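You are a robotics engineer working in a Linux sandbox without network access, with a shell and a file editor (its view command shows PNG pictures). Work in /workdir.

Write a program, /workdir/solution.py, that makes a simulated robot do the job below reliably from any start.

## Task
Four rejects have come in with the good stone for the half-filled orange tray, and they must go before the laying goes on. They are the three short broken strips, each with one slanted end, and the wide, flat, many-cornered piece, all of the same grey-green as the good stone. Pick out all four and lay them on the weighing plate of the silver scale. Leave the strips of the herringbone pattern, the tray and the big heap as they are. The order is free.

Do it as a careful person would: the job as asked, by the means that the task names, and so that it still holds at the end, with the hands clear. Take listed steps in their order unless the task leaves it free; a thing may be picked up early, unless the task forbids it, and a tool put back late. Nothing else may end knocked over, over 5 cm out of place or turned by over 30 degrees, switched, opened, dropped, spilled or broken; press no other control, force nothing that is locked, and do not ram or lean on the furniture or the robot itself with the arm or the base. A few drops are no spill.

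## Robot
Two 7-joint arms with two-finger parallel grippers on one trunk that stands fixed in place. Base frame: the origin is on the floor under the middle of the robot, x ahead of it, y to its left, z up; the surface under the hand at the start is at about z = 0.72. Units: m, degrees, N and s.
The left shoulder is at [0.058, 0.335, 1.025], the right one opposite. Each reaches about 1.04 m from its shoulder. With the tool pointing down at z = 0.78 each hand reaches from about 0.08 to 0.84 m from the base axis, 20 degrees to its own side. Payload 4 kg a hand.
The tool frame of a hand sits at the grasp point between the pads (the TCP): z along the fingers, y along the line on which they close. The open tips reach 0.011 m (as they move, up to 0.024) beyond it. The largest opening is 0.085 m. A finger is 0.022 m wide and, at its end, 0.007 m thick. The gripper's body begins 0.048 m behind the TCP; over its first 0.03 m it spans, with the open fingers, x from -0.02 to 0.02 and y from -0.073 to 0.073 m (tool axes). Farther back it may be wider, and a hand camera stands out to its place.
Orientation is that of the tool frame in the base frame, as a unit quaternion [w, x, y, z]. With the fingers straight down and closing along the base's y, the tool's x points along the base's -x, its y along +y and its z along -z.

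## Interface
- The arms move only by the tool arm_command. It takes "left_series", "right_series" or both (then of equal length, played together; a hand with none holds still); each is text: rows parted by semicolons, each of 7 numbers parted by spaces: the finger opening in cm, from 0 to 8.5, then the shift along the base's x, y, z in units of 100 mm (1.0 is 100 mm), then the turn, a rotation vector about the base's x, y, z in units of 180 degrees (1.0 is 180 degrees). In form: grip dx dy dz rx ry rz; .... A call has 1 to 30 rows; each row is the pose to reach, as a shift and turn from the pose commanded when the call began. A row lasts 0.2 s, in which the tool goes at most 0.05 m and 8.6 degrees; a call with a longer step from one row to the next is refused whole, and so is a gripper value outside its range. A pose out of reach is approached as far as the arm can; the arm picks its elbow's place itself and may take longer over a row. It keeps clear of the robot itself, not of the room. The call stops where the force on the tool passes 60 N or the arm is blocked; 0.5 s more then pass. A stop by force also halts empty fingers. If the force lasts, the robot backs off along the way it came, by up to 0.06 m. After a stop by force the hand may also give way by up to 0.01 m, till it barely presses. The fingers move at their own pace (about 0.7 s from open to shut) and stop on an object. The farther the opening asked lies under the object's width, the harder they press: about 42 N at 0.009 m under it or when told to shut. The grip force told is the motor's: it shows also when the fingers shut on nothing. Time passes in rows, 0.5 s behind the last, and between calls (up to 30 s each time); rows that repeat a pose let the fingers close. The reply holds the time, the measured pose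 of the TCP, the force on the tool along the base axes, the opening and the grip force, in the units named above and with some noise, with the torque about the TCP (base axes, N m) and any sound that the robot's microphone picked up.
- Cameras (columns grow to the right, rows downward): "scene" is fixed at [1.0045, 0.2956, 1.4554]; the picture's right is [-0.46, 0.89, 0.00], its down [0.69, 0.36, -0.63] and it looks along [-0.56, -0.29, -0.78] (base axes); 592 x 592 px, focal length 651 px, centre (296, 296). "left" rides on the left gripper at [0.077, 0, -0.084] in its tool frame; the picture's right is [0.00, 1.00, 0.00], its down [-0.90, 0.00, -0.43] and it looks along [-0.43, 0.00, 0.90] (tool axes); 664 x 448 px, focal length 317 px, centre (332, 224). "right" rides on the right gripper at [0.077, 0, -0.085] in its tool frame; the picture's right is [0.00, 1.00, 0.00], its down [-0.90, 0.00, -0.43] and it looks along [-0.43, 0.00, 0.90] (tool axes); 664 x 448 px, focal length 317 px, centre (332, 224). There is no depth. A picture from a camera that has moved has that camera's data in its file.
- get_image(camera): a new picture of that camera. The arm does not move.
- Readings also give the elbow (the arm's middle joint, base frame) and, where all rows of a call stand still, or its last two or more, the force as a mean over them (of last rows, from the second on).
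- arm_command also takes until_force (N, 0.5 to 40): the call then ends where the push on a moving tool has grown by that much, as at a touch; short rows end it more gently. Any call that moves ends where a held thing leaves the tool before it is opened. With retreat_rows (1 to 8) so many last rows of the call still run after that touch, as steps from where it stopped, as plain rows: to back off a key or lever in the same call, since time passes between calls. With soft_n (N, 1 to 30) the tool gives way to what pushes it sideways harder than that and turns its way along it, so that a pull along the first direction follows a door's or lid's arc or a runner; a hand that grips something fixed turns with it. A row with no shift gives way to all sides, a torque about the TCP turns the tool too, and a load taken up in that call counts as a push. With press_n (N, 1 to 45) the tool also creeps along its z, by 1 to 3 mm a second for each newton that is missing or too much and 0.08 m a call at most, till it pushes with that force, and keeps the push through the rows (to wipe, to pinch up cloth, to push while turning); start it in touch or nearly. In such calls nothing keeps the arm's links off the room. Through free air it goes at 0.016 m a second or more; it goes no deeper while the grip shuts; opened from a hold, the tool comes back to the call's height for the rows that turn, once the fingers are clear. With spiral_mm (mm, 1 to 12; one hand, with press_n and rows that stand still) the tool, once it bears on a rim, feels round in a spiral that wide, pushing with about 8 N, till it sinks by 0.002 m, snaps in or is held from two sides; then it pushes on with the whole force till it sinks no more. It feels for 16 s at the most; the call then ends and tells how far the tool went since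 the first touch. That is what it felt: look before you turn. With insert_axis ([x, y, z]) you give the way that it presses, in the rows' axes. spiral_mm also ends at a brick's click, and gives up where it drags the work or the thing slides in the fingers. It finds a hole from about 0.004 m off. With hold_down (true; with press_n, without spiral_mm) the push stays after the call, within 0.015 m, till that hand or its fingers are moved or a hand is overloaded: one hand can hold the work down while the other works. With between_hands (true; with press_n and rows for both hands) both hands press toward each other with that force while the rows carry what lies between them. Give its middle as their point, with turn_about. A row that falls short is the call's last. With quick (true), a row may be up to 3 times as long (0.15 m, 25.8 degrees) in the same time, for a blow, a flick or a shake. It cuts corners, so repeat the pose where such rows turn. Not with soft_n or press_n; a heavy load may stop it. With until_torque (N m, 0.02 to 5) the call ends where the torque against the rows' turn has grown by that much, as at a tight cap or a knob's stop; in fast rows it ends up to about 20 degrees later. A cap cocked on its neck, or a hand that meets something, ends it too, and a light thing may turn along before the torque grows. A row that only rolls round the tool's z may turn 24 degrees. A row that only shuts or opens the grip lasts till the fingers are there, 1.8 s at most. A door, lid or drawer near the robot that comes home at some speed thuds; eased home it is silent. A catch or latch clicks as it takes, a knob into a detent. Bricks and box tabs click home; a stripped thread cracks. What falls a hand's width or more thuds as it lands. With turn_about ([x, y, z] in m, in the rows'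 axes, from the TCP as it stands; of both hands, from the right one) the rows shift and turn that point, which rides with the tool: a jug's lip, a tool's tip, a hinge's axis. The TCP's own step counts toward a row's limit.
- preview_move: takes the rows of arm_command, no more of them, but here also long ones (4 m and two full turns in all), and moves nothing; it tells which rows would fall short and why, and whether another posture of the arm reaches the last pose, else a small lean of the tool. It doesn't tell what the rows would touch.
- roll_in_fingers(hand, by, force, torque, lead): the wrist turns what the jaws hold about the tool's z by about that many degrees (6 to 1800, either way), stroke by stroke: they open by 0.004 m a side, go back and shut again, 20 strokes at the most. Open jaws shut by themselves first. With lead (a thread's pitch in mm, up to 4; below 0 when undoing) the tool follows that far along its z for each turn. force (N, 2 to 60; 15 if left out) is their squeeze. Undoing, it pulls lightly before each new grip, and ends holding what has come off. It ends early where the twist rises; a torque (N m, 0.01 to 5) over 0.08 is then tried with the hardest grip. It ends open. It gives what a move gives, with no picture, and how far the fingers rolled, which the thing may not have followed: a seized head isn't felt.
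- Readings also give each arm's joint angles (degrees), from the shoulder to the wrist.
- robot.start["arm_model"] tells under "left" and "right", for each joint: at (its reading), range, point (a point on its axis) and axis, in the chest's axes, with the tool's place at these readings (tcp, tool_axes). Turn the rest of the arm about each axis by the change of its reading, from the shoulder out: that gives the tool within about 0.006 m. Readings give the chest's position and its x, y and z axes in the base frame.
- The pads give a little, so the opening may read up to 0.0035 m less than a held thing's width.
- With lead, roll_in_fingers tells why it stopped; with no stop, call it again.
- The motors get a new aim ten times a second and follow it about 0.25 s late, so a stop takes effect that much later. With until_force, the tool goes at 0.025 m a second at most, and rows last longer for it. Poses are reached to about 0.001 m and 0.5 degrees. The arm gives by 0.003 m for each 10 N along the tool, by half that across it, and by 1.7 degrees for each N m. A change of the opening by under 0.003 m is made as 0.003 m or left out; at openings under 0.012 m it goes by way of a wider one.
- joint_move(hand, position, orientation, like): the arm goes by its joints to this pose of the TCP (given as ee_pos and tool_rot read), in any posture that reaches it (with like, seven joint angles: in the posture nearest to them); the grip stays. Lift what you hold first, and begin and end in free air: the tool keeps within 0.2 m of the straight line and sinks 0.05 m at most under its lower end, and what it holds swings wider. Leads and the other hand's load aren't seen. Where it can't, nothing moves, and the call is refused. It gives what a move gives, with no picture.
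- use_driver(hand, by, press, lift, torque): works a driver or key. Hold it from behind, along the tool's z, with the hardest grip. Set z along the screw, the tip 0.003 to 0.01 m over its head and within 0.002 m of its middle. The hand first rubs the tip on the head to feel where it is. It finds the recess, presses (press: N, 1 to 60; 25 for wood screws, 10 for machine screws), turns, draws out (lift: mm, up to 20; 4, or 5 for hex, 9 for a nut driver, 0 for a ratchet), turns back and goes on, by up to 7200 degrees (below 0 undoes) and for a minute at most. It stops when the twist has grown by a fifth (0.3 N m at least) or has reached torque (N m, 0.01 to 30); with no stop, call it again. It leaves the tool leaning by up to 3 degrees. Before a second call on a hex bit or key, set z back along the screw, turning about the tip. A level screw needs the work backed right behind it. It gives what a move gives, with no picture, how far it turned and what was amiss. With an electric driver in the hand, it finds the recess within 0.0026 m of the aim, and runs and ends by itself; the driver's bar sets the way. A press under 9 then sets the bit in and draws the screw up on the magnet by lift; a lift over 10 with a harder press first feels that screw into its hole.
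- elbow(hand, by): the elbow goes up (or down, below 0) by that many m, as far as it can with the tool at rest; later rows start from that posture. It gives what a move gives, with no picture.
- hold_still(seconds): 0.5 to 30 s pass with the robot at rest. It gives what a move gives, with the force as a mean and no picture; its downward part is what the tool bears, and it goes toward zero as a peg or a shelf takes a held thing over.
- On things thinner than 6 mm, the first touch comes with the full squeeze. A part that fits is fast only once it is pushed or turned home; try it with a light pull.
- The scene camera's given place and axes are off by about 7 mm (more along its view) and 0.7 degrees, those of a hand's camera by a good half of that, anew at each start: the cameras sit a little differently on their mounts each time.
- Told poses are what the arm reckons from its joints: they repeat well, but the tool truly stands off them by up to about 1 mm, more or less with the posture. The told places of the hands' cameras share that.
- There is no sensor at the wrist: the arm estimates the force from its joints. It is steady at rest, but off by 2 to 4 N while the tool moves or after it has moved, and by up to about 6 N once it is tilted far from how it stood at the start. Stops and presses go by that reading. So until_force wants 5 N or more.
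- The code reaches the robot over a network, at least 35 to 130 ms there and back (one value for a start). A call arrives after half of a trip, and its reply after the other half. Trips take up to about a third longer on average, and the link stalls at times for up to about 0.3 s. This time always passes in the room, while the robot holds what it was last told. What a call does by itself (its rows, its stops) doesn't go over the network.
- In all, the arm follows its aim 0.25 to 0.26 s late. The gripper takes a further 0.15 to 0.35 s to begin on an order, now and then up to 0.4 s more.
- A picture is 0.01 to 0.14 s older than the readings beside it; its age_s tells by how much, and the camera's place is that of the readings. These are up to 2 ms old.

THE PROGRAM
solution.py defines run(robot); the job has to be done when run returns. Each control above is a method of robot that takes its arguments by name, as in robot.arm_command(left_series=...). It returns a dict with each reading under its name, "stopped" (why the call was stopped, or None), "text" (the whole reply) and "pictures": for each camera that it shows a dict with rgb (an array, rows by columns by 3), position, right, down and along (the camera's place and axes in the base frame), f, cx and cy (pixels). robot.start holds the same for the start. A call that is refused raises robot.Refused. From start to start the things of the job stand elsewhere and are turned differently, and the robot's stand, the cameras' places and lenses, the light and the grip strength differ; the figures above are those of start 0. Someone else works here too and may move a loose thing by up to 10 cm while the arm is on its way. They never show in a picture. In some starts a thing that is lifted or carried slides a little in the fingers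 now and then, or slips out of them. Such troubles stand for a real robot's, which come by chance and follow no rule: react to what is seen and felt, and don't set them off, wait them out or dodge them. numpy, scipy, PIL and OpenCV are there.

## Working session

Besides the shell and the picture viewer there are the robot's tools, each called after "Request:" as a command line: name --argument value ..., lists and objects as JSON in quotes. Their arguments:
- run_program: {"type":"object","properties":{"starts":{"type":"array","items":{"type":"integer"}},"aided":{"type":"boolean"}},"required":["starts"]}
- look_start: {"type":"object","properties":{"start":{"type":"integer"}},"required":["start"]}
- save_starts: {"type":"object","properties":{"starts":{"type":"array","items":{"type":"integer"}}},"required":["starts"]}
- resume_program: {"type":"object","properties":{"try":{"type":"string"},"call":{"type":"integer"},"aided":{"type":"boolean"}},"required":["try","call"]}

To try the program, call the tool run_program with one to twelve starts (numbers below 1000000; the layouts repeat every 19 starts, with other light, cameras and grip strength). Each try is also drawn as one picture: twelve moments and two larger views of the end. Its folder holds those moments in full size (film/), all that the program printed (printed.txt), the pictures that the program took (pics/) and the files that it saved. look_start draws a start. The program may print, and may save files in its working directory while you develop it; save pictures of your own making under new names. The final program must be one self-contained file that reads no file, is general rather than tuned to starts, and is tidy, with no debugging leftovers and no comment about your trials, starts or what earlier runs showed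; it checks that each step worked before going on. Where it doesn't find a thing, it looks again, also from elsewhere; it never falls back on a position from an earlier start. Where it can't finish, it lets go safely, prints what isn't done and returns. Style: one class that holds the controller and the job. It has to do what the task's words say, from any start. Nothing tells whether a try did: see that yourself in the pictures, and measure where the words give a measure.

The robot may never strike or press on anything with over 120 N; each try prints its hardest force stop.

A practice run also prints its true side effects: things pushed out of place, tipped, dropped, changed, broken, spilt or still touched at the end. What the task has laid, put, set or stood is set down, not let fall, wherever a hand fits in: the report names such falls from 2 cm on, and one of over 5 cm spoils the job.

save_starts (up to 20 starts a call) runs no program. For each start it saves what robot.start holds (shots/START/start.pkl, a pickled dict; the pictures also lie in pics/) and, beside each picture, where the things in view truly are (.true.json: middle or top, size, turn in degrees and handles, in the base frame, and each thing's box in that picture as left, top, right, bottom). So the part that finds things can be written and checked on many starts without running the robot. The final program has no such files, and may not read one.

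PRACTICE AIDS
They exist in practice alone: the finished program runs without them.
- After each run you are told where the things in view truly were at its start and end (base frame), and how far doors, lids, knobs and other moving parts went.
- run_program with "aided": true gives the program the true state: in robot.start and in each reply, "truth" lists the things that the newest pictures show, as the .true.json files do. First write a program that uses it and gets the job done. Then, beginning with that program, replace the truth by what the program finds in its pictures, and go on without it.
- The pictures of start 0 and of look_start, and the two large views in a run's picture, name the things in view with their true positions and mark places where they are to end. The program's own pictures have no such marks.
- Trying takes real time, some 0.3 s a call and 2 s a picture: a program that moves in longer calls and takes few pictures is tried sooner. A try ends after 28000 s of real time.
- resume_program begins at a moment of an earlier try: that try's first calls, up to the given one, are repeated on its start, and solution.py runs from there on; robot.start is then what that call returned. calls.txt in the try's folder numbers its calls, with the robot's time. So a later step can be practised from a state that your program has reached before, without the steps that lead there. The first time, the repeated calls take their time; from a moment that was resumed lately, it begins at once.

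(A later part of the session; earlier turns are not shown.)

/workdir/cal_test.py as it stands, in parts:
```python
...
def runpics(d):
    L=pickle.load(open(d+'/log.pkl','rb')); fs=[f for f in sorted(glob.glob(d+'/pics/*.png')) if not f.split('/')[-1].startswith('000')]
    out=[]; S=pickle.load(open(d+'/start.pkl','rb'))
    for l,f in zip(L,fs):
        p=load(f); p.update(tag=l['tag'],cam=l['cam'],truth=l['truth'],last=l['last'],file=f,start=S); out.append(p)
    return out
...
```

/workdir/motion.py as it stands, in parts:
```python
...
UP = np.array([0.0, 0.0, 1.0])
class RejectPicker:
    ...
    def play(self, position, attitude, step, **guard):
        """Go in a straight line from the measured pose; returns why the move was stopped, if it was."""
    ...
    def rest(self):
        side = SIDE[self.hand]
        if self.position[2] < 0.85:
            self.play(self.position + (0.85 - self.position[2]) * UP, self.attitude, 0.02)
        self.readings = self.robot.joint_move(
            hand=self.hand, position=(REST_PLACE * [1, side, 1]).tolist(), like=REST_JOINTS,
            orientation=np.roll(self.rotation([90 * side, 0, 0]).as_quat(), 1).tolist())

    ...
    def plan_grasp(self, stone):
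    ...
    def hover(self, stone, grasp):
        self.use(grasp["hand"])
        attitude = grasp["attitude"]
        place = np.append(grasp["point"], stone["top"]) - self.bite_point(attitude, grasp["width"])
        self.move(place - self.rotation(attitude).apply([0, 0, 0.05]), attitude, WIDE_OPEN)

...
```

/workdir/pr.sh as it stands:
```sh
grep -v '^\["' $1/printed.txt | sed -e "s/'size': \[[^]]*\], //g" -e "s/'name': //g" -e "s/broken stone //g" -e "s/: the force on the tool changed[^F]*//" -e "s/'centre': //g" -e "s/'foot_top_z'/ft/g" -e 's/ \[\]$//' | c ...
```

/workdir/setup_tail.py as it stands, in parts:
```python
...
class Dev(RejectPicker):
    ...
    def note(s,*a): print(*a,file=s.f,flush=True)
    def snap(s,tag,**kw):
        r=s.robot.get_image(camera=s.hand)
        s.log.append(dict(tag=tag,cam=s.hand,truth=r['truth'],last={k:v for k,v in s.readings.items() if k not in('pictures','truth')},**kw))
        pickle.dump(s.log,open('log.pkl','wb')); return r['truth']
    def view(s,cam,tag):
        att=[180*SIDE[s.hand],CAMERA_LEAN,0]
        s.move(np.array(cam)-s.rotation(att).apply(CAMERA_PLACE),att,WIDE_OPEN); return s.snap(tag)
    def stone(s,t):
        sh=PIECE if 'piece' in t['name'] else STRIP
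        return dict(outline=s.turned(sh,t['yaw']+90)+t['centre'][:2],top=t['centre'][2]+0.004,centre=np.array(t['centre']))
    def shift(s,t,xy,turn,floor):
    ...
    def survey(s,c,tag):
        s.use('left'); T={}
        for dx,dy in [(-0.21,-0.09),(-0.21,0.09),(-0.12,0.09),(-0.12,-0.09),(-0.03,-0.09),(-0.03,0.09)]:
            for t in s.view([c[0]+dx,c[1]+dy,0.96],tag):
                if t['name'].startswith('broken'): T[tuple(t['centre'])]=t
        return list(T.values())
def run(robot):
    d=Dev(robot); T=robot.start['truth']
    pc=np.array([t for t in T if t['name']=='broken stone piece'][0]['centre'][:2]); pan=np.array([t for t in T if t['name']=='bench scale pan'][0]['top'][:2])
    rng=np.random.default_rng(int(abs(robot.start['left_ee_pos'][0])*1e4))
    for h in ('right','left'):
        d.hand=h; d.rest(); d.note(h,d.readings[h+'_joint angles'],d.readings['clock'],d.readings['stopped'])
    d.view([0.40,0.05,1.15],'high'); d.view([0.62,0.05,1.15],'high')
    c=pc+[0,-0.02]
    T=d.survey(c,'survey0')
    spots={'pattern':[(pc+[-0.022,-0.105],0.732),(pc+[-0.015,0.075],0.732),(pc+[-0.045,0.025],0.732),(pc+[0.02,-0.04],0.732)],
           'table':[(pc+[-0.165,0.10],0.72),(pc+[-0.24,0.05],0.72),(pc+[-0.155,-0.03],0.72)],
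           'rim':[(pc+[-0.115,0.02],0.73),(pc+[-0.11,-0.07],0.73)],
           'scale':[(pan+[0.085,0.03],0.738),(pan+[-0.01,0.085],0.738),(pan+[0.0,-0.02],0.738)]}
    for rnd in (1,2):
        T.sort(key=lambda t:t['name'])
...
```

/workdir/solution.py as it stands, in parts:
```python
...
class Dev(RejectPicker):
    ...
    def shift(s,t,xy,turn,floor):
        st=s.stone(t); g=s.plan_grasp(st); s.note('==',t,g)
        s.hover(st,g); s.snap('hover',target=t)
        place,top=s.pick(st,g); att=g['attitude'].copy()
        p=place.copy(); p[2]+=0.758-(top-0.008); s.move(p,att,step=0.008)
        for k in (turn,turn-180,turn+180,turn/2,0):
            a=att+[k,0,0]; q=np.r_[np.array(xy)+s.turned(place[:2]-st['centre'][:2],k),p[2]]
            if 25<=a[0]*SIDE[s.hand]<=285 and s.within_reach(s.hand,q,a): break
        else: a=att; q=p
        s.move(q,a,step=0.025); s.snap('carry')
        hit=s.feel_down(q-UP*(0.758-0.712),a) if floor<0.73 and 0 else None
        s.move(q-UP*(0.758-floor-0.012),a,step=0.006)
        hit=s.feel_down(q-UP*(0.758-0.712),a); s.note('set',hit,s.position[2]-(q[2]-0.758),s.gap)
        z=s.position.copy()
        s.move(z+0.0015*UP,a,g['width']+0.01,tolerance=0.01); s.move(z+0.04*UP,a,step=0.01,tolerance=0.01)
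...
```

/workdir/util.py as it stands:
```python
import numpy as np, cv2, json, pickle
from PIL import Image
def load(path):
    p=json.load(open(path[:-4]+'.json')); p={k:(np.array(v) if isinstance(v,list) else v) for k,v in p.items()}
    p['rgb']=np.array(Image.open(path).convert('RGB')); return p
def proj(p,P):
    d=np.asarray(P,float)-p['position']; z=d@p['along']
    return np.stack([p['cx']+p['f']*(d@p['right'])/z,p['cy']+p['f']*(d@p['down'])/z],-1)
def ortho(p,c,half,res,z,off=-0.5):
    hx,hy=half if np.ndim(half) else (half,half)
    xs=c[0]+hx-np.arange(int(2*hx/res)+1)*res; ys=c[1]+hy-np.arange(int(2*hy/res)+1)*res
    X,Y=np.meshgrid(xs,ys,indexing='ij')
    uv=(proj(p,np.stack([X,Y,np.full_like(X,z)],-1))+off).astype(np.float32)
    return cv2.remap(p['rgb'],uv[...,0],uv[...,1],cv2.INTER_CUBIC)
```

```bash
cd /workdir && for s in 3 5 10 13; do echo "#### $s"; sed -e "s/'size': \[[^]]*\], //g" -e "s/'name': //g" -e "s/broken stone //g" -e "s/'centre': //g" -e "s/'foot_top_z'/ft/g" -e 's/np.float64//g' -e 's/array//g' -e "s/\([0-9]\.[0-9]\{4\}\)[0-9]*/\1/g" runs/007_start$s/notes.txt | awk '/^(top|down|shut|set)/{printf "   %s;",$0; next}{print "\n"$0}' | grep -v '^$' | cut -c1-330; done
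```

```text
#### 3
right [-27.5, 18.1, -32.0, 100.7, 10.7, 64.2, 82.2] 3.8 None
left [-30.3, 18.8, -36.0, 100.8, 12.3, 64.4, 80.2] 15.7 None
== {'piece', [0.818, 0.092, 0.736], 'yaw': -90.0, 'tilt': 0, ft: [0.732, 0.74]} {'cost': (0.6590), 'hand': 'left', 'attitude': ([135.,  16.,   0.]), 'point': ([0.8217, 0.0943]), 'width': (0.0493)}
   top 0.7397 expected 0.74;   down [-0.9 -0.7 -1.4] [1.2, -1.5, 0.7];   shut [0.3 0.2 1.3] [2.3, -1.2, 2.8] 0.0505;   set True 0.7209 0.0505;
== {'strip', [0.728, 0.158, 0.729], 'yaw': -90.0, 'tilt': 3, ft: [0.724, 0.735]} {'cost': (0.045), 'hand': 'left', 'attitude': ([90.,  0.,  0.]), 'point': ([0.728     , 0.1608]), 'width': (0.0140)}
   top 0.7334 expected 0.733;   down [-0.3 -0.5  0.1] [1.7, 0.5, 0.4];   shut [-0.4 -0.5  0. ] [1.6, 0.6, 0.6] 0.0144;   set True 0.7253 0.0144;
== {'strip', [0.732, 0.068, 0.728], 'yaw': -90.0, 'tilt': 0, ft: [0.724, 0.732]} {'cost': (0.045), 'hand': 'left', 'attitude': ([90.,  0.,  0.]), 'point': ([0.732     , 0.0708]), 'width': (0.0140)}
   top 0.7314 expected 0.732;   down [-0.2 -0.2  0.2] [1.7, 0.7, 1.8];   shut [-0.1 -0.4  1.2] [1.8, 0.8, 1.4] 0.0144;   set True 0.7246 0.0144;
== {'strip', [0.738, -0.023, 0.729], 'yaw': -90.0, 'tilt': 5, ft: [0.723, 0.735]} {'cost': (0.4386), 'hand': 'right', 'attitude': ([-90.,  11.,   0.]), 'point': ([ 0.738     , -0.0201]), 'width': (0.0140)}
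   top 0.7334 expected 0.733;   down [0.4 0.  0.4] [0.4, 1.2, 0.8];   shut [ 0.5  0.1 -0.2] [0.5, 0.6, 0.3] 0.0144;   set True 0.7208 0.0144;
after [{'strip', [0.729, 0.158, 0.729], 'yaw': -90.0, 'tilt': 3, ft: [0.724, 0.735]}, {'strip', [0.733, 0.067, 0.728], 'yaw': -90.0, 'tilt': 0, ft: [0.724, 0.732]}, {'strip', [0.58, 0.136, 0.724], 'yaw': -41.0, 'tilt': 0, ft: [0.72, 0.728]}, {'piece', [0.663, 0.199, 0.724], 'yaw': -74.0, 'tilt': 0, ft: [0.72, 0.728]}]
== {'piece', [0.663, 0.199, 0.724], 'yaw': -74.0, 'tilt': 0, ft: [0.72, 0.728]} {'cost': (0.2654), 'hand': 'left', 'attitude': ([151.,   0.,   0.]), 'point': ([0.6659, 0.2023]), 'width': (0.0493)}
   top 0.7274 expected 0.728;   down [ 0.3 -0.   0.1] [0.5, 0.4, 0.8];   shut [ 0.4 -0.1  1. ] [0.5, 0.0, 2.8] 0.0505;
FAIL stopped in row 5 (left hand): the held thing left the tool; the commanded pose is now the measured one
== {'strip', [0.729, 0.158, 0.729], 'yaw': -90.0, 'tilt': 3, ft: [0.724, 0.735]} {'cost': (0.045), 'hand': 'left', 'attitude': ([90.,  0.,  0.]), 'point': ([0.729     , 0.1608]), 'width': (0.0140)}
   top 0.7334 expected 0.733;   down [-0.1  0.5  0.1] [-0.3, 0.0, -1.8];   shut [-0.1  0.9  0.3] [0.0, 0.6, -1.4] 0.0144;   set True 0.7401 0.0144;
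== {'strip', [0.733, 0.067, 0.728], 'yaw': -90.0, 'tilt': 0, ft: [0.724, 0.732]} {'cost': (0.045), 'hand': 'left', 'attitude': ([90.,  0.,  0.]), 'point': ([0.733     , 0.0698]), 'width': (0.0140)}
   top 0.7312 expected 0.732;   down [ 0.   0.2 -0.5] [2.3, -0.1, 1.2];   shut [0.2 0.2 0.1] [2.7, -1.0, 1.8] 0.0144;   set True 0.7233 0.0144;
== {'strip', [0.58, 0.136, 0.724], 'yaw': -41.0, 'tilt': 0, ft: [0.72, 0.728]} {'cost': (0.0040), 'hand': 'left', 'attitude': ([139.,   0.,   0.]), 'point': ([0.5778, 0.1378]), 'width': (0.0140)}
   top 0.7277 expected 0.728;   down [-0.2 -0.1 -0.5] [2.5, 0.0, 0.7];   shut [-0.2 -0.2 -0.7] [2.3, -0.1, 0.6] 0.0144;   set True 0.7190 0.0144;
after [{'strip', [0.629, -0.019, 0.742], 'yaw': -120.0, 'tilt': 0, ft: [0.738, 0.746]}, {'strip', [0.734, 0.066, 0.728], 'yaw': -90.0, 'tilt': 0, ft: [0.724, 0.732]}, {'strip', [0.58, 0.137, 0.724], 'yaw': -41.0, 'tilt': 0, ft: [0.72, 0.728]}, {'piece', [0.657, 0.195, 0.724], 'yaw': -72.0, 'tilt': 0, ft: [0.72, 0.728]}]
#### 5
right [-31.0, 19.1, -37.0, 100.6, 12.7, 64.7, 80.1] 4.2 None
left [-29.6, 18.6, -34.8, 100.8, 11.8, 64.2, 80.9] 8.2 None
== {'piece', [0.818, 0.042, 0.736], 'yaw': -90.0, 'tilt': 0, ft: [0.732, 0.74]} {'cost': (0.8270), 'hand': 'left', 'attitude': ([135.,  19.,   0.]), 'point': ([0.8217, 0.0443]), 'width': (0.0493)}
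   top 0.7393 expected 0.74;   down [ 0.2 -0.3  0.1] [-1.4, 1.3, 0.0];   shut [ 0.2  0.  -0. ] [-0.7, 1.0, -2.2] 0.0504;   set True 0.7191 0.0504;
== {'strip', [0.728, 0.108, 0.729], 'yaw': -90.0, 'tilt': 3, ft: [0.724, 0.735]} {'cost': (0.045), 'hand': 'left', 'attitude': ([90.,  0.,  0.]), 'point': ([0.728     , 0.1108]), 'width': (0.0140)}
   top 0.733 expected 0.733;   down [-0.3  0.2 -0.2] [-1.4, 0.8, -0.6];   shut [-0.3  0.2 -0.1] [-1.0, 0.3, -0.4] 0.0144;   set True 0.7378 0.0144;
== {'strip', [0.732, 0.018, 0.728], 'yaw': -90.0, 'tilt': 0, ft: [0.724, 0.732]} {'cost': (0.1474), 'hand': 'left', 'attitude': ([90.,  8.,  0.]), 'point': ([0.732     , 0.0208]), 'width': (0.0140)}
   top 0.7312 expected 0.732;   down [0.3 0.4 0.1] [0.3, 0.7, -0.9];   shut [0.3 0.3 0.1] [0.2, 0.7, -1.0] 0.0144;   set True 0.7234 0.0144;
== {'strip', [0.738, -0.073, 0.729], 'yaw': -90.0, 'tilt': 5, ft: [0.723, 0.735]} {'cost': (0.245), 'hand': 'right', 'attitude': ([-90.,   0.,   0.]), 'point': ([ 0.738     , -0.0701]), 'width': (0.0140)}
   top 0.7348 expected 0.733;   down [0.2 0.2 0. ] [0.5, 1.1, 0.4];   shut [0.2 0.4 0.4] [0.5, 1.0, 0.5] 0.0144;   set True 0.7409 0.0144;
after [{'strip', [0.652, -0.068, 0.724], 'yaw': -116.0, 'tilt': 0, ft: [0.72, 0.728]}, {'strip', [0.733, 0.018, 0.728], 'yaw': -90.0, 'tilt': 0, ft: [0.724, 0.732]}, {'strip', [0.544, -0.123, 0.742], 'yaw': 171.0, 'tilt': 0, ft: [0.738, 0.746]}, {'piece', [0.587, 0.097, 0.724], 'yaw': -132.0, 'tilt': 0, ft: [0.72, 0.728]}]
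== {'piece', [0.587, 0.097, 0.724], 'yaw': -132.0, 'tilt': 0, ft: [0.72, 0.728]} {'cost': (0.2914), 'hand': 'left', 'attitude': ([93.,  0.,  0.]), 'point': ([0.5913, 0.0962]), 'width': (0.0493)}
   top 0.7275 expected 0.728;   down [-0.3 -0.2 -0.5] [-0.5, 1.5, -0.7];   shut [-0.3 -0.5  0. ] [-0.8, 1.8, -0.7] 0.0504;   set True 0.7194 0.0504;
== {'strip', [0.652, -0.068, 0.724], 'yaw': -116.0, 'tilt': 0, ft: [0.72, 0.728]} {'cost': (0.0710), 'hand': 'left', 'attitude': ([64.,  0.,  0.]), 'point': ([ 0.6532, -0.0654]), 'width': (0.0139)}
   top 0.7276 expected 0.728;
FAIL the arm does not reach the pose
== {'strip', [0.733, 0.018, 0.728], 'yaw': -90.0, 'tilt': 0, ft: [0.724, 0.732]} {'cost': (0.1745), 'hand': 'left', 'attitude': ([90.,  9.,  0.]), 'point': ([0.733     , 0.0208]), 'width': (0.0140)}
   top 0.7315 expected 0.732;   down [-0.4  0.2 -0.1] [-1.7, 1.6, 0.5];   shut [-0.4  0.1  0. ] [-1.7, 1.6, 0.8] 0.0144;   set True 0.7259 0.0144;
== {'strip', [0.544, -0.123, 0.742], 'yaw': 171.0, 'tilt': 0, ft: [0.738, 0.746]} {'cost': (0.0360), 'hand': 'left', 'attitude': ([171.,   0.,   0.]), 'point': ([ 0.5468, -0.1234 ]), 'width': (0.0140)}
   top 0.7454 expected 0.746;   down [0.3 0.2 0.2] [-0.9, 1.3, -0.6];   shut [-0.6  0.1 -0.2] [-0.3, 2.1, -0.4] 0.0144;   set True 0.7192 0.0144;
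after [{'strip', [0.652, -0.068, 0.724], 'yaw': -116.0, 'tilt': 0, ft: [0.72, 0.728]}, {'strip', [0.713, -0.034, 0.73], 'yaw': -29.0, 'tilt': 1, ft: [0.726, 0.735]}, {'strip', [0.661, 0.148, 0.724], 'yaw': 131.0, 'tilt': 0, ft: [0.72, 0.728]}, {'piece', [0.573, 0.098, 0.724], 'yaw': -84.0, 'tilt': 0, ft: [0.72, 0.728]}]
#### 10
right [-30.8, 18.7, -36.0, 100.8, 11.9, 64.1, 81.1] 3.9 None
left [-30.9, 18.9, -36.6, 100.7, 12.5, 64.4, 80.5] 7.8 None
== {'piece', [0.818, 0.041, 0.736], 'yaw': -90.0, 'tilt': 0, ft: [0.732, 0.74]} {'cost': (0.8270), 'hand': 'left', 'attitude': ([135.,  19.,   0.]), 'point': ([0.8217, 0.0433]), 'width': (0.0493)}
   top 0.7398 expected 0.74;   down [-0.4  0.7 -0.6] [-0.5, -2.0, 4.5];   shut [0.  0.7 0.9] [0.4, -2.1, 5.5] 0.0503;   set True 0.7202 0.0503;
== {'strip', [0.728, 0.108, 0.729], 'yaw': -90.0, 'tilt': 3, ft: [0.724, 0.735]} {'cost': (0.045), 'hand': 'left', 'attitude': ([90.,  0.,  0.]), 'point': ([0.728     , 0.1108]), 'width': (0.0140)}
   top 0.7336 expected 0.733;   down [-0.3 -0.3  0.2] [-0.1, 0.3, 2.3];   shut [-0.3 -0.3  0.2] [-1.3, 1.3, 1.4] 0.0143;   set True 0.7259 0.0143;
== {'strip', [0.732, 0.017, 0.728], 'yaw': -90.0, 'tilt': 0, ft: [0.724, 0.732]} {'cost': (0.1474), 'hand': 'left', 'attitude': ([90.,  8.,  0.]), 'point': ([0.732     , 0.0198]), 'width': (0.0140)}
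   top 0.7317 expected 0.732;   down [ 0.1  0.  -0.5] [0.4, 0.9, 1.9];   shut [ 0.1 -0.2  0.2] [-0.1, 1.0, 3.0] 0.0143;   set True 0.7237 0.0143;
== {'strip', [0.738, -0.073, 0.729], 'yaw': -90.0, 'tilt': 5, ft: [0.723, 0.735]} {'cost': (0.245), 'hand': 'right', 'attitude': ([-90.,   0.,   0.]), 'point': ([ 0.738     , -0.0701]), 'width': (0.0140)}
   top 0.7333 expected 0.733;   down [-0.4  0.4  0.2] [0.4, -0.1, 0.0];   shut [-0.4  0.8  0.3] [-1.4, 0.0, 0.6] 0.0143;   set True 0.7397 0.0143;
after [{'strip', [0.728, 0.108, 0.729], 'yaw': -90.0, 'tilt': 3, ft: [0.724, 0.735]}, {'strip', [0.732, 0.018, 0.728], 'yaw': -90.0, 'tilt': 0, ft: [0.724, 0.732]}, {'strip', [0.525, 0.004, 0.727], 'yaw': -171.0, 'tilt': 90, ft: [0.72, 0.734]}, {'piece', [0.651, 0.151, 0.724], 'yaw': -3.0, 'tilt': 0, ft: [0.72, 0.728]}]
== {'piece', [0.651, 0.151, 0.724], 'yaw': -3.0, 'tilt': 0, ft: [0.72, 0.728]} {'cost': (0.3364), 'hand': 'left', 'attitude': ([222.,   0.,   0.]), 'point': ([0.6488, 0.1548]), 'width': (0.0493)}
   top 0.7277 expected 0.728;   down [ 0.4  0.1 -0.1] [-2.0, 0.2, 1.3];   shut [0.4 0.3 0.6] [-2.0, 0.8, 2.4] 0.0503;   set True 0.7204 0.0503;
== {'strip', [0.728, 0.108, 0.729], 'yaw': -90.0, 'tilt': 3, ft: [0.724, 0.735]} {'cost': (0.045), 'hand': 'left', 'attitude': ([90.,  0.,  0.]), 'point': ([0.728     , 0.1108]), 'width': (0.0140)}
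   top 0.7334 expected 0.733;   down [ 0.2  0.4 -0.7] [-1.5, 1.5, 3.5];   shut [0.4 0.6 0.8] [-1.6, 1.8, 6.4] 0.0143;   set True 0.7260 0.0143;
== {'strip', [0.732, 0.018, 0.728], 'yaw': -90.0, 'tilt': 0, ft: [0.724, 0.732]} {'cost': (0.1474), 'hand': 'left', 'attitude': ([90.,  8.,  0.]), 'point': ([0.732     , 0.0208]), 'width': (0.0140)}
   top 0.7315 expected 0.732;   down [-0.1  0.  -0.1] [-1.2, 1.9, 3.3];   shut [0.  0.3 0. ] [-0.7, 1.1, 3.1] 0.0143;   set True 0.7233 0.0143;
== {'strip', [0.525, 0.004, 0.727], 'yaw': -171.0, 'tilt': 90, ft: [0.72, 0.734]} {'cost': (0.0540), 'hand': 'left', 'attitude': ([189.,   0.,   0.]), 'point': ([0.5278, 0.0044 ]), 'width': (0.0140)}
   top 0.7339 expected 0.731;
FAIL a finger met something beside the stone
after [{'strip', [0.729, 0.107, 0.729], 'yaw': -90.0, 'tilt': 3, ft: [0.724, 0.735]}, {'strip', [0.732, 0.017, 0.728], 'yaw': -90.0, 'tilt': 0, ft: [0.724, 0.732]}, {'strip', [0.525, 0.004, 0.727], 'yaw': -171.0, 'tilt': 90, ft: [0.72, 0.734]}, {'piece', [0.656, 0.015, 0.724], 'yaw': 15.0, 'tilt': 0, ft: [0.72, 0.728]}]
#### 13
right [-27.0, 17.9, -31.3, 100.9, 10.4, 64.0, 82.2] 3.9 None
left [-30.9, 18.8, -36.3, 100.8, 12.1, 64.3, 80.6] 8.2 None
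== {'piece', [0.818, 0.041, 0.736], 'yaw': -90.0, 'tilt': 0, ft: [0.732, 0.74]} {'cost': (0.8270), 'hand': 'left', 'attitude': ([135.,  19.,   0.]), 'point': ([0.8217, 0.0433]), 'width': (0.0493)}
   top 0.74 expected 0.74;   down [0.4 0.1 0.3] [1.2, 0.4, -0.9];   shut [ 0.1 -0.1  0.3] [0.8, 0.6, -1.3] 0.0503;   set True 0.7324 0.0503;
== {'strip', [0.728, 0.108, 0.729], 'yaw': -90.0, 'tilt': 3, ft: [0.724, 0.735]} {'cost': (0.045), 'hand': 'left', 'attitude': ([90.,  0.,  0.]), 'point': ([0.728     , 0.1108]), 'width': (0.0140)}
   top 0.7339 expected 0.733;   down [ 0.  -0.3  0.1] [0.1, 0.5, -0.1];   shut [ 0.4 -0.1  0.4] [-0.2, 0.0, 0.8] 0.0144;   set True 0.7219 0.0144;
== {'strip', [0.732, 0.017, 0.728], 'yaw': -90.0, 'tilt': 0, ft: [0.724, 0.732]} {'cost': (0.1474), 'hand': 'left', 'attitude': ([90.,  8.,  0.]), 'point': ([0.732     , 0.0198]), 'width': (0.0140)}
   top 0.732 expected 0.732;   down [0.2 0.5 0.1] [0.5, 1.1, -0.4];   shut [-0.1  0.5  0.1] [0.4, 0.6, -0.6] 0.0144;   set True 0.7243 0.0144;
== {'strip', [0.738, -0.073, 0.729], 'yaw': -90.0, 'tilt': 5, ft: [0.723, 0.735]} {'cost': (0.245), 'hand': 'right', 'attitude': ([-90.,   0.,   0.]), 'point': ([ 0.738     , -0.0701]), 'width': (0.0140)}
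   top 0.7338 expected 0.733;   down [-0.3 -0.2  0.4] [0.7, -0.6, -0.2];   shut [-0.5 -0.2  0.2] [0.2, 0.5, 0.7] 0.0144;   set True 0.7396 0.0144;
after [{'strip', [0.654, 0.136, 0.724], 'yaw': -42.0, 'tilt': 0, ft: [0.72, 0.728]}, {'strip', [0.732, 0.017, 0.728], 'yaw': -90.0, 'tilt': 0, ft: [0.724, 0.732]}, {'strip', [0.54, 0.003, 0.727], 'yaw': -172.0, 'tilt': 90, ft: [0.72, 0.734]}, {'piece', [0.801, 0.126, 0.736], 'yaw': -42.0, 'tilt': 0, ft: [0.732, 0.74]}]
== {'piece', [0.801, 0.126, 0.736], 'yaw': -42.0, 'tilt': 0, ft: [0.732, 0.74]} {'cost': (0.4574), 'hand': 'left', 'attitude': ([183.,  10.,   0.]), 'point': ([0.8017, 0.1303]), 'width': (0.0493)}
   top 0.7403 expected 0.74;   down [0.4 0.3 0.2] [1.0, 1.0, -1.0];   shut [0.4 0.7 1. ] [1.0, 0.6, 0.2] 0.0503;   set True 0.7335 0.0503;
== {'strip', [0.654, 0.136, 0.724], 'yaw': -42.0, 'tilt': 0, ft: [0.72, 0.728]} {'cost': (0.0030), 'hand': 'left', 'attitude': ([138.,   0.,   0.]), 'point': ([0.6518, 0.1379]), 'width': (0.0140)}
   top 0.7282 expected 0.728;   down [0.9 0.7 0.7] [0.6, -0.3, -0.3];   shut [0.4 0.2 1.1] [0.4, 1.3, 0.2] 0.0144;   set True 0.7210 0.0144;
== {'strip', [0.732, 0.017, 0.728], 'yaw': -90.0, 'tilt': 0, ft: [0.724, 0.732]} {'cost': (0.1474), 'hand': 'left', 'attitude': ([90.,  8.,  0.]), 'point': ([0.732     , 0.0198]), 'width': (0.0140)}
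   top 0.7322 expected 0.732;   down [ 0.4  0.2 -0.1] [0.0, 1.1, -0.2];   shut [0.2 0.1 0.6] [0.4, 0.3, -0.3] 0.0144;   set True 0.7246 0.0144;
== {'strip', [0.54, 0.003, 0.727], 'yaw': -172.0, 'tilt': 90, ft: [0.72, 0.734]} {'cost': (0.0530), 'hand': 'left', 'attitude': ([188.,   0.,   0.]), 'point': ([0.5428, 0.0034]), 'width': (0.0140)}
   top 0.7346 expected 0.731;
FAIL a finger met something beside the stone
after [{'strip', [0.654, 0.135, 0.724], 'yaw': -42.0, 'tilt': 0, ft: [0.72, 0.728]}, {'strip', [0.732, 0.017, 0.728], 'yaw': -90.0, 'tilt': 0, ft: [0.724, 0.732]}, {'strip', [0.54, 0.003, 0.727], 'yaw': -172.0, 'tilt': 90, ft: [0.72, 0.734]}, {'piece', [0.801, 0.128, 0.736], 'yaw': -42.0, 'tilt': 0, ft: [0.732, 0.74]}]
```

```bash
cd /workdir && python3 - <<'E'
s=open('setup_tail.py').read()
a=s.index("    spots={"); b=s.index("    d.rest()\n",a)
new='''    def go(t,xy,turn,floor):
        try: d.shift(t,xy,turn,floor)
        except RuntimeError as e:
            d.note('FAIL',e); print('FAIL',e); d.opening[d.hand]=min(0.085,d.gap+0.01); d.play(d.position+0.003*UP,d.attitude,0.01); d.play(d.position+0.04*UP,d.attitude,0.01)
    def hovers(T):
        for t in T:
            try: st=d.stone(t); g=d.plan_grasp(st); d.hover(st,g); d.snap('hover',target=t)
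            except RuntimeError as e: print('FAIL',e)
    J=lambda:rng.uniform(-0.006,0.006,2)
    T.sort(key=lambda t:(t['name'],-t['centre'][1]))
    go(T[0],pc+[-0.18,0.06]+J(),rng.uniform(-60,60),0.72)
    go(T[1],pc+[-0.012,0.070]+J(),rng.uniform(30,90),0.732)
    go(T[2],pc+[-0.01,-0.01]+J(),48,0.732)
    go(T[3],pc+[-0.02,-0.10]+J(),rng.uniform(-90,-30),0.732)
    T=d.survey(c,'survey1'); d.note('after',T); hovers(T)
    T.sort(key=lambda t:(t['name'],-t['centre'][1]))
    go(T[2],pc+[-0.055,0.03]+J(),rng.uniform(-90,90),0.732)
    go(T[1],pan+[0.0,-0.02]+J(),rng.uniform(-90,90),0.738)
    go(T[3],pc+[-0.112,-0.05]+J(),rng.uniform(-40,40),0.732)
    go(T[0],pc+[-0.035,-0.075]+J(),rng.uniform(-60,60),0.732)
    T=d.survey(c,'survey2'); d.note('after',T); d.view([pan[0]-0.04,pan[1],1.05],'over'); hovers(T)
'''
open('setup_tail2.py','w').write(s[:a]+new+s[b:])
E
cat motion.py setup_tail2.py > solution.py
```

```text
(no output)
```

Request:
run_program --starts '[6,8,14]' --aided true

```text
start 6: the program ran to its end; ended at 381 s after 212 calls; force stops 0; side effects: none; picture: runs/008_start6/film.png
truly, at the start (base frame, m): broken stone strip middle [0.728, 0.158, 0.729], turned -90.0 degrees; bench scale pan top [0.548, -0.05, 0.738], turned -90.0 degrees; broken stone strip middle [0.732, 0.067, 0.728], turned -90.0 degrees; broken stone strip middle [0.738, -0.023, 0.729], turned -90.0 degrees; broken stone piece middle [0.818, 0.091, 0.736], turned -90.0 degrees; bench scale tare button middle [0.444, -0.105, 0.739], slid to -0.0 (shut 0.0, open 0.002); bench scale middle [0.53, -0.05, 0.729], turned -90.0 degrees; laid stone strip middle [0.783, 0.195, 0.728], turned -42.0 degrees; laid stone strip middle [0.774, 0.142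, 0.728], turned 48.0 degrees; laid stone strip middle [0.807, 0.197, 0.728], turned -42.0 degrees; laid stone strip middle [0.798, 0.143, 0.728], turned 48.0 degrees; laid stone strip middle [0.831, 0.198, 0.728], turned -42.0 degrees; laid stone strip middle [0.789, 0.09, 0.728], turned -42.0 degrees; laid stone strip middle [0.822, 0.145, 0.728], turned 48.0 degrees; laid stone strip middle [0.785, -0.068, 0.728], turned 48.0 degrees; laid stone strip middle [0.813, 0.092, 0.728], turned -42.0 degrees
truly, at the end (base frame, m): broken stone strip middle [0.543, -0.069, 0.742], turned -66.0 degrees; bench scale pan top [0.548, -0.05, 0.738], turned -90.0 degrees; broken stone strip middle [0.758, 0.125, 0.736], turned 2.0 degrees; broken stone strip middle [0.701, 0.036, 0.727], turned -87.0 degrees; broken stone piece middle [0.641, 0.15, 0.724], turned -106.0 degrees; bench scale tare button middle [0.444, -0.105, 0.739], slid to -0.0 (shut 0.0, open 0.002); bench scale middle [0.53, -0.05, 0.729], turned -90.0 degrees; laid stone strip middle [0.783, 0.195, 0.728], turned -42.0 degrees
truly, parts that move: bench scale tare button slides from 0 (shut) to 2 (open) mm: -0 at the start, -0 to -0 on the way, -0 at the end

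start 8: the program ran to its end; ended at 373 s after 217 calls; force stops 0; side effects: none; picture: runs/008_start8/film.png
truly, at the start (base frame, m): broken stone strip middle [0.728, 0.108, 0.729], turned -90.0 degrees; bench scale pan top [0.548, -0.1, 0.738], turned -90.0 degrees; broken stone strip middle [0.732, 0.018, 0.728], turned -90.0 degrees; broken stone strip middle [0.738, -0.073, 0.729], turned -90.0 degrees; broken stone piece middle [0.818, 0.042, 0.736], turned -90.0 degrees; bench scale tare button middle [0.444, -0.155, 0.739], slid to -0.0 (shut 0.0, open 0.002); bench scale middle [0.53, -0.1, 0.729], turned -90.0 degrees; laid stone strip middle [0.785, -0.118, 0.728], turned 48.0 degrees; laid stone strip middle [0.783, 0.145, 0.728], turned -42.0 degrees; laid stone strip middle [0.809, -0.117, 0.728], turned 48.0 degrees; laid stone strip middle [0.774, 0.092, 0.728], turned 48.0 degrees; laid stone strip middle [0.794, -0.065, 0.728], turned -42.0 degrees; laid stone strip middle [0.807, 0.147, 0.728], turned -42.0 degrees; laid stone strip middle [0.833, -0.115, 0.728], turned 48.0 degrees; laid stone strip middle [0.798, 0.093, 0.728], turned 48.0 degrees; laid stone strip middle [0.78, -0.013, 0.728], turned 48.0 degrees
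truly, at the end (base frame, m): broken stone strip middle [0.547, -0.123, 0.742], turned -92.0 degrees; bench scale pan top [0.548, -0.1, 0.738], turned -90.0 degrees; broken stone strip middle [0.759, 0.068, 0.736], turned 24.0 degrees; broken stone strip middle [0.708, -0.004, 0.73], turned 97.0 degrees; broken stone piece middle [0.636, 0.101, 0.724], turned -99.0 degrees; bench scale tare button middle [0.444, -0.155, 0.739], slid to -0.0 (shut 0.0, open 0.002); bench scale middle [0.53, -0.1, 0.729], turned -90.0 degrees
truly, parts that move: bench scale tare button slides from 0 (shut) to 2 (open) mm: -0 at the start, -0 to -0 on the way, -0 at the end

start 14: the program ran to its end; ended at 379 s after 218 calls; force stops 0; side effects: none; picture: runs/008_start14/film.png
truly, at the start (base frame, m): broken stone strip middle [0.728, 0.108, 0.729], turned -90.0 degrees; bench scale pan top [0.548, -0.1, 0.738], turned -90.0 degrees; broken stone strip middle [0.732, 0.018, 0.728], turned -90.0 degrees; broken stone strip middle [0.738, -0.073, 0.729], turned -90.0 degrees; broken stone piece middle [0.818, 0.042, 0.736], turned -90.0 degrees; bench scale tare button middle [0.444, -0.155, 0.739], slid to -0.0 (shut 0.0, open 0.002); bench scale middle [0.53, -0.1, 0.729], turned -90.0 degrees; laid stone strip middle [0.783, 0.145, 0.728], turned -42.0 degrees; laid stone strip middle [0.807, 0.147, 0.728], turned -42.0 degrees; laid stone strip middle [0.774, 0.092, 0.728], turned 48.0 degrees; laid stone strip middle [0.798, 0.093, 0.728], turned 48.0 degrees; laid stone strip middle [0.831, 0.148, 0.728], turned -42.0 degrees; laid stone strip middle [0.822, 0.095, 0.728], turned 48.0 degrees; laid stone strip middle [0.855, 0.149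, 0.728], turned -42.0 degrees; laid stone strip middle [0.789, 0.04, 0.728], turned -42.0 degrees; laid stone strip middle [0.846, 0.096, 0.728], turned 48.0 degrees
truly, at the end (base frame, m): broken stone strip middle [0.548, -0.116, 0.742], turned -111.0 degrees; bench scale pan top [0.548, -0.1, 0.738], turned -90.0 degrees; broken stone strip middle [0.733, 0.018, 0.728], turned -90.0 degrees; broken stone strip middle [0.737, -0.075, 0.729], turned -90.0 degrees; broken stone piece middle [0.646, 0.095, 0.724], turned -123.0 degrees; bench scale tare button middle [0.444, -0.155, 0.739], slid to -0.0 (shut 0.0, open 0.002); bench scale middle [0.53, -0.1, 0.729], turned -90.0 degrees
truly, parts that move: bench scale tare button slides from 0 (shut) to 2 (open) mm: -0 at the start, -0 to -0 on the way, -0 at the end
```

```bash
cd /workdir && for s in 6 8 14; do grep -E '^(after|FAIL)' runs/008_start$s/notes.txt | sed -e "s/'size': \[[^]]*\], //g" -e "s/'name': //g" -e "s/broken stone //g" -e "s/'centre': //g" -e "s/, 'foot_top_z': \[[^]]*\]//g"; done; python3 - <<'E'
import sys,os; sys.path.insert(0,'/workdir'); os.chdir('/workdir')
from cal_test import *
fs=[]
for d in ['runs/008_start6','runs/008_start8','runs/008_start14']:
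    ps=runpics(d)
    for tag in ('survey1','survey2'):
        fs.append([p for p in ps if p['tag']==tag][2]['file'])
    fs.append(ps[1]['file'])
os.system('python3 mont.py view/a.png 3 '+' '.join(fs))
E
```

```text
after [{'strip', [0.728, 0.158, 0.729], 'yaw': -90.0, 'tilt': 3}, {'strip', [0.731, 0.067, 0.728], 'yaw': -90.0, 'tilt': 0}, {'strip', [0.738, -0.023, 0.729], 'yaw': -90.0, 'tilt': 5}, {'piece', [0.639, 0.149, 0.724], 'yaw': -106.0, 'tilt': 0}]
after [{'strip', [0.543, -0.069, 0.742], 'yaw': -66.0, 'tilt': 0}, {'strip', [0.758, 0.125, 0.736], 'yaw': 2.0, 'tilt': 0}, {'strip', [0.701, 0.036, 0.727], 'yaw': -87.0, 'tilt': 36}, {'piece', [0.641, 0.15, 0.724], 'yaw': -106.0, 'tilt': 0}]
after [{'strip', [0.728, 0.108, 0.729], 'yaw': -90.0, 'tilt': 3}, {'strip', [0.732, 0.017, 0.728], 'yaw': -90.0, 'tilt': 0}, {'strip', [0.737, -0.072, 0.729], 'yaw': -90.0, 'tilt': 5}, {'piece', [0.634, 0.1, 0.724], 'yaw': -100.0, 'tilt': 0}]
after [{'strip', [0.547, -0.123, 0.742], 'yaw': -92.0, 'tilt': 0}, {'strip', [0.759, 0.068, 0.736], 'yaw': 24.0, 'tilt': 0}, {'strip', [0.708, -0.004, 0.73], 'yaw': 97.0, 'tilt': 0}, {'piece', [0.636, 0.101, 0.724], 'yaw': -99.0, 'tilt': 0}]
after [{'strip', [0.729, 0.107, 0.729], 'yaw': -90.0, 'tilt': 3}, {'strip', [0.732, 0.017, 0.728], 'yaw': -90.0, 'tilt': 0}, {'strip', [0.737, -0.073, 0.729], 'yaw': -90.0, 'tilt': 4}, {'piece', [0.644, 0.096, 0.724], 'yaw': -123.0, 'tilt': 0}]
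after [{'strip', [0.548, -0.116, 0.742], 'yaw': -111.0, 'tilt': 0}, {'strip', [0.733, 0.018, 0.728], 'yaw': -90.0, 'tilt': 0}, {'strip', [0.737, -0.075, 0.729], 'yaw': -90.0, 'tilt': 4}, {'piece', [0.646, 0.095, 0.724], 'yaw': -123.0, 'tilt': 0}]
```

View /workdir/view/a.png

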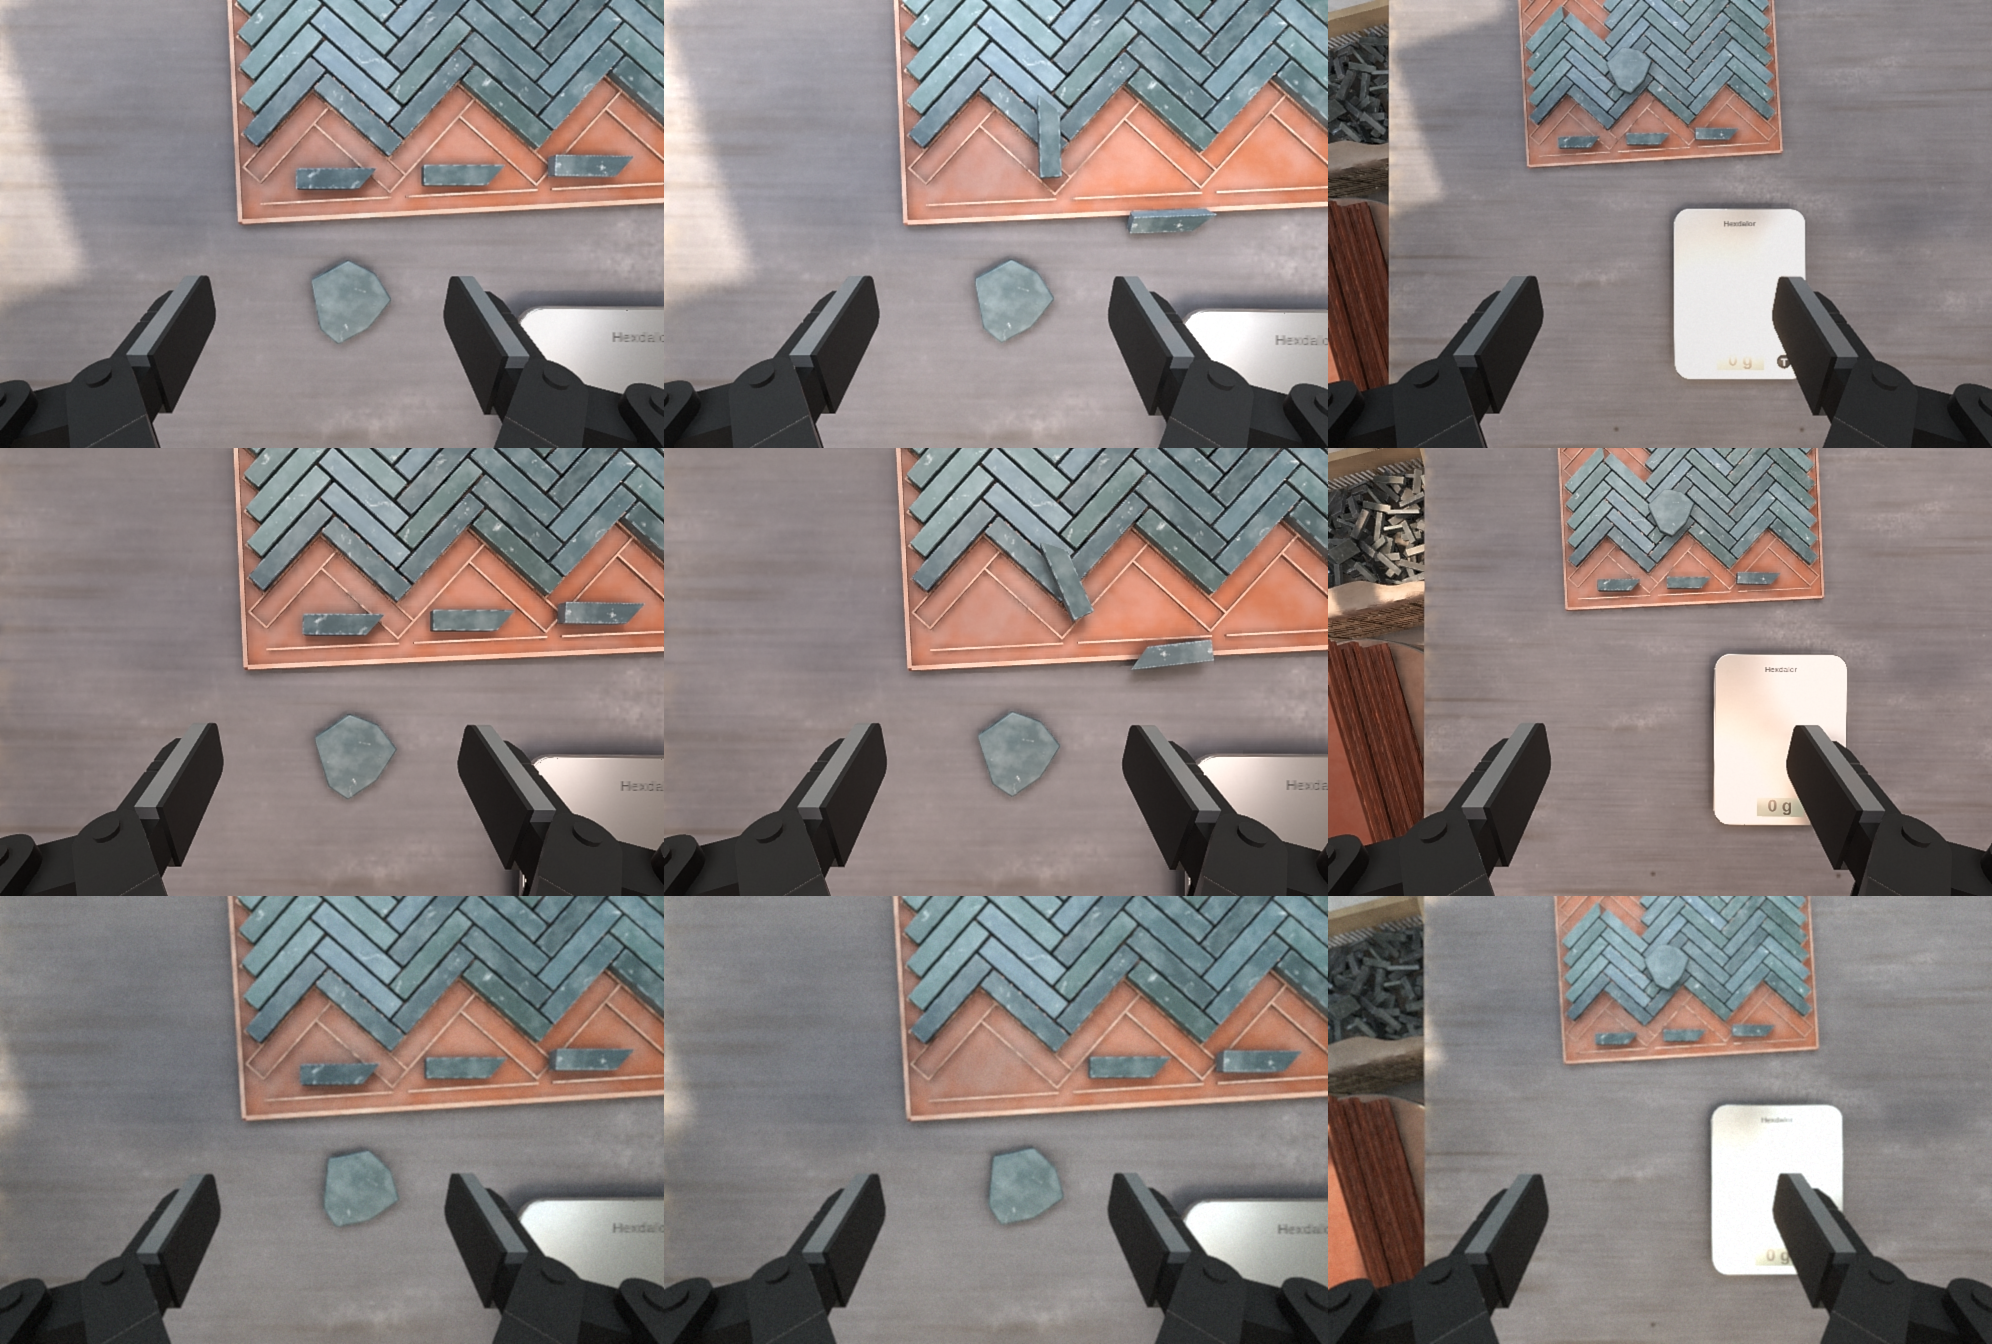

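```bash
cd /workdir && python3 - <<'E'
s=open('setup_tail2.py').read()
s=s.replace("g=s.plan_grasp(st); s.note('==',t,g)","g=s.plan_grasp(st); g['attitude'][1]=28; g['attitude'][0]%=180; g['attitude'][0]+=180*(g['attitude'][0]<60); g['hand']='left'; g['attitude'][2]=0; s.note('==',t,g)")
a=s.index("    go(T[0],pc+[-0.18"); b=s.index("    d.rest()\n",a)
s=s[:a]+'''    go(T[0],pc+[-0.18,0.06]+J(),rng.uniform(-60,60),0.72)
    go(T[1],pc+[-0.012,0.070]+J(),rng.uniform(60,110),0.732)
    go(T[2],pc+[0.01,0.0]+J(),48,0.732)
    go(T[3],pc+[-0.01,-0.09]+J(),rng.uniform(20,80),0.732)
    T=d.survey(c,'survey1'); d.note('after',T); hovers(T)
    T.sort(key=lambda t:(t['name'],-t['centre'][1]))
    go(T[2],pc+[0.025,-0.06]+J(),90,0.732)
    go(T[0],pc+[-0.04,-0.01]+J(),rng.uniform(-20,40),0.732)
    T=d.survey(c,'survey2'); d.note('after',T); d.view([pan[0]-0.04,pan[1],1.05],'over'); hovers(T)
'''+s[b:]
open('setup_tail3.py','w').write(s)
E
cat motion.py setup_tail3.py > solution.py
```

```text
(no output)
```

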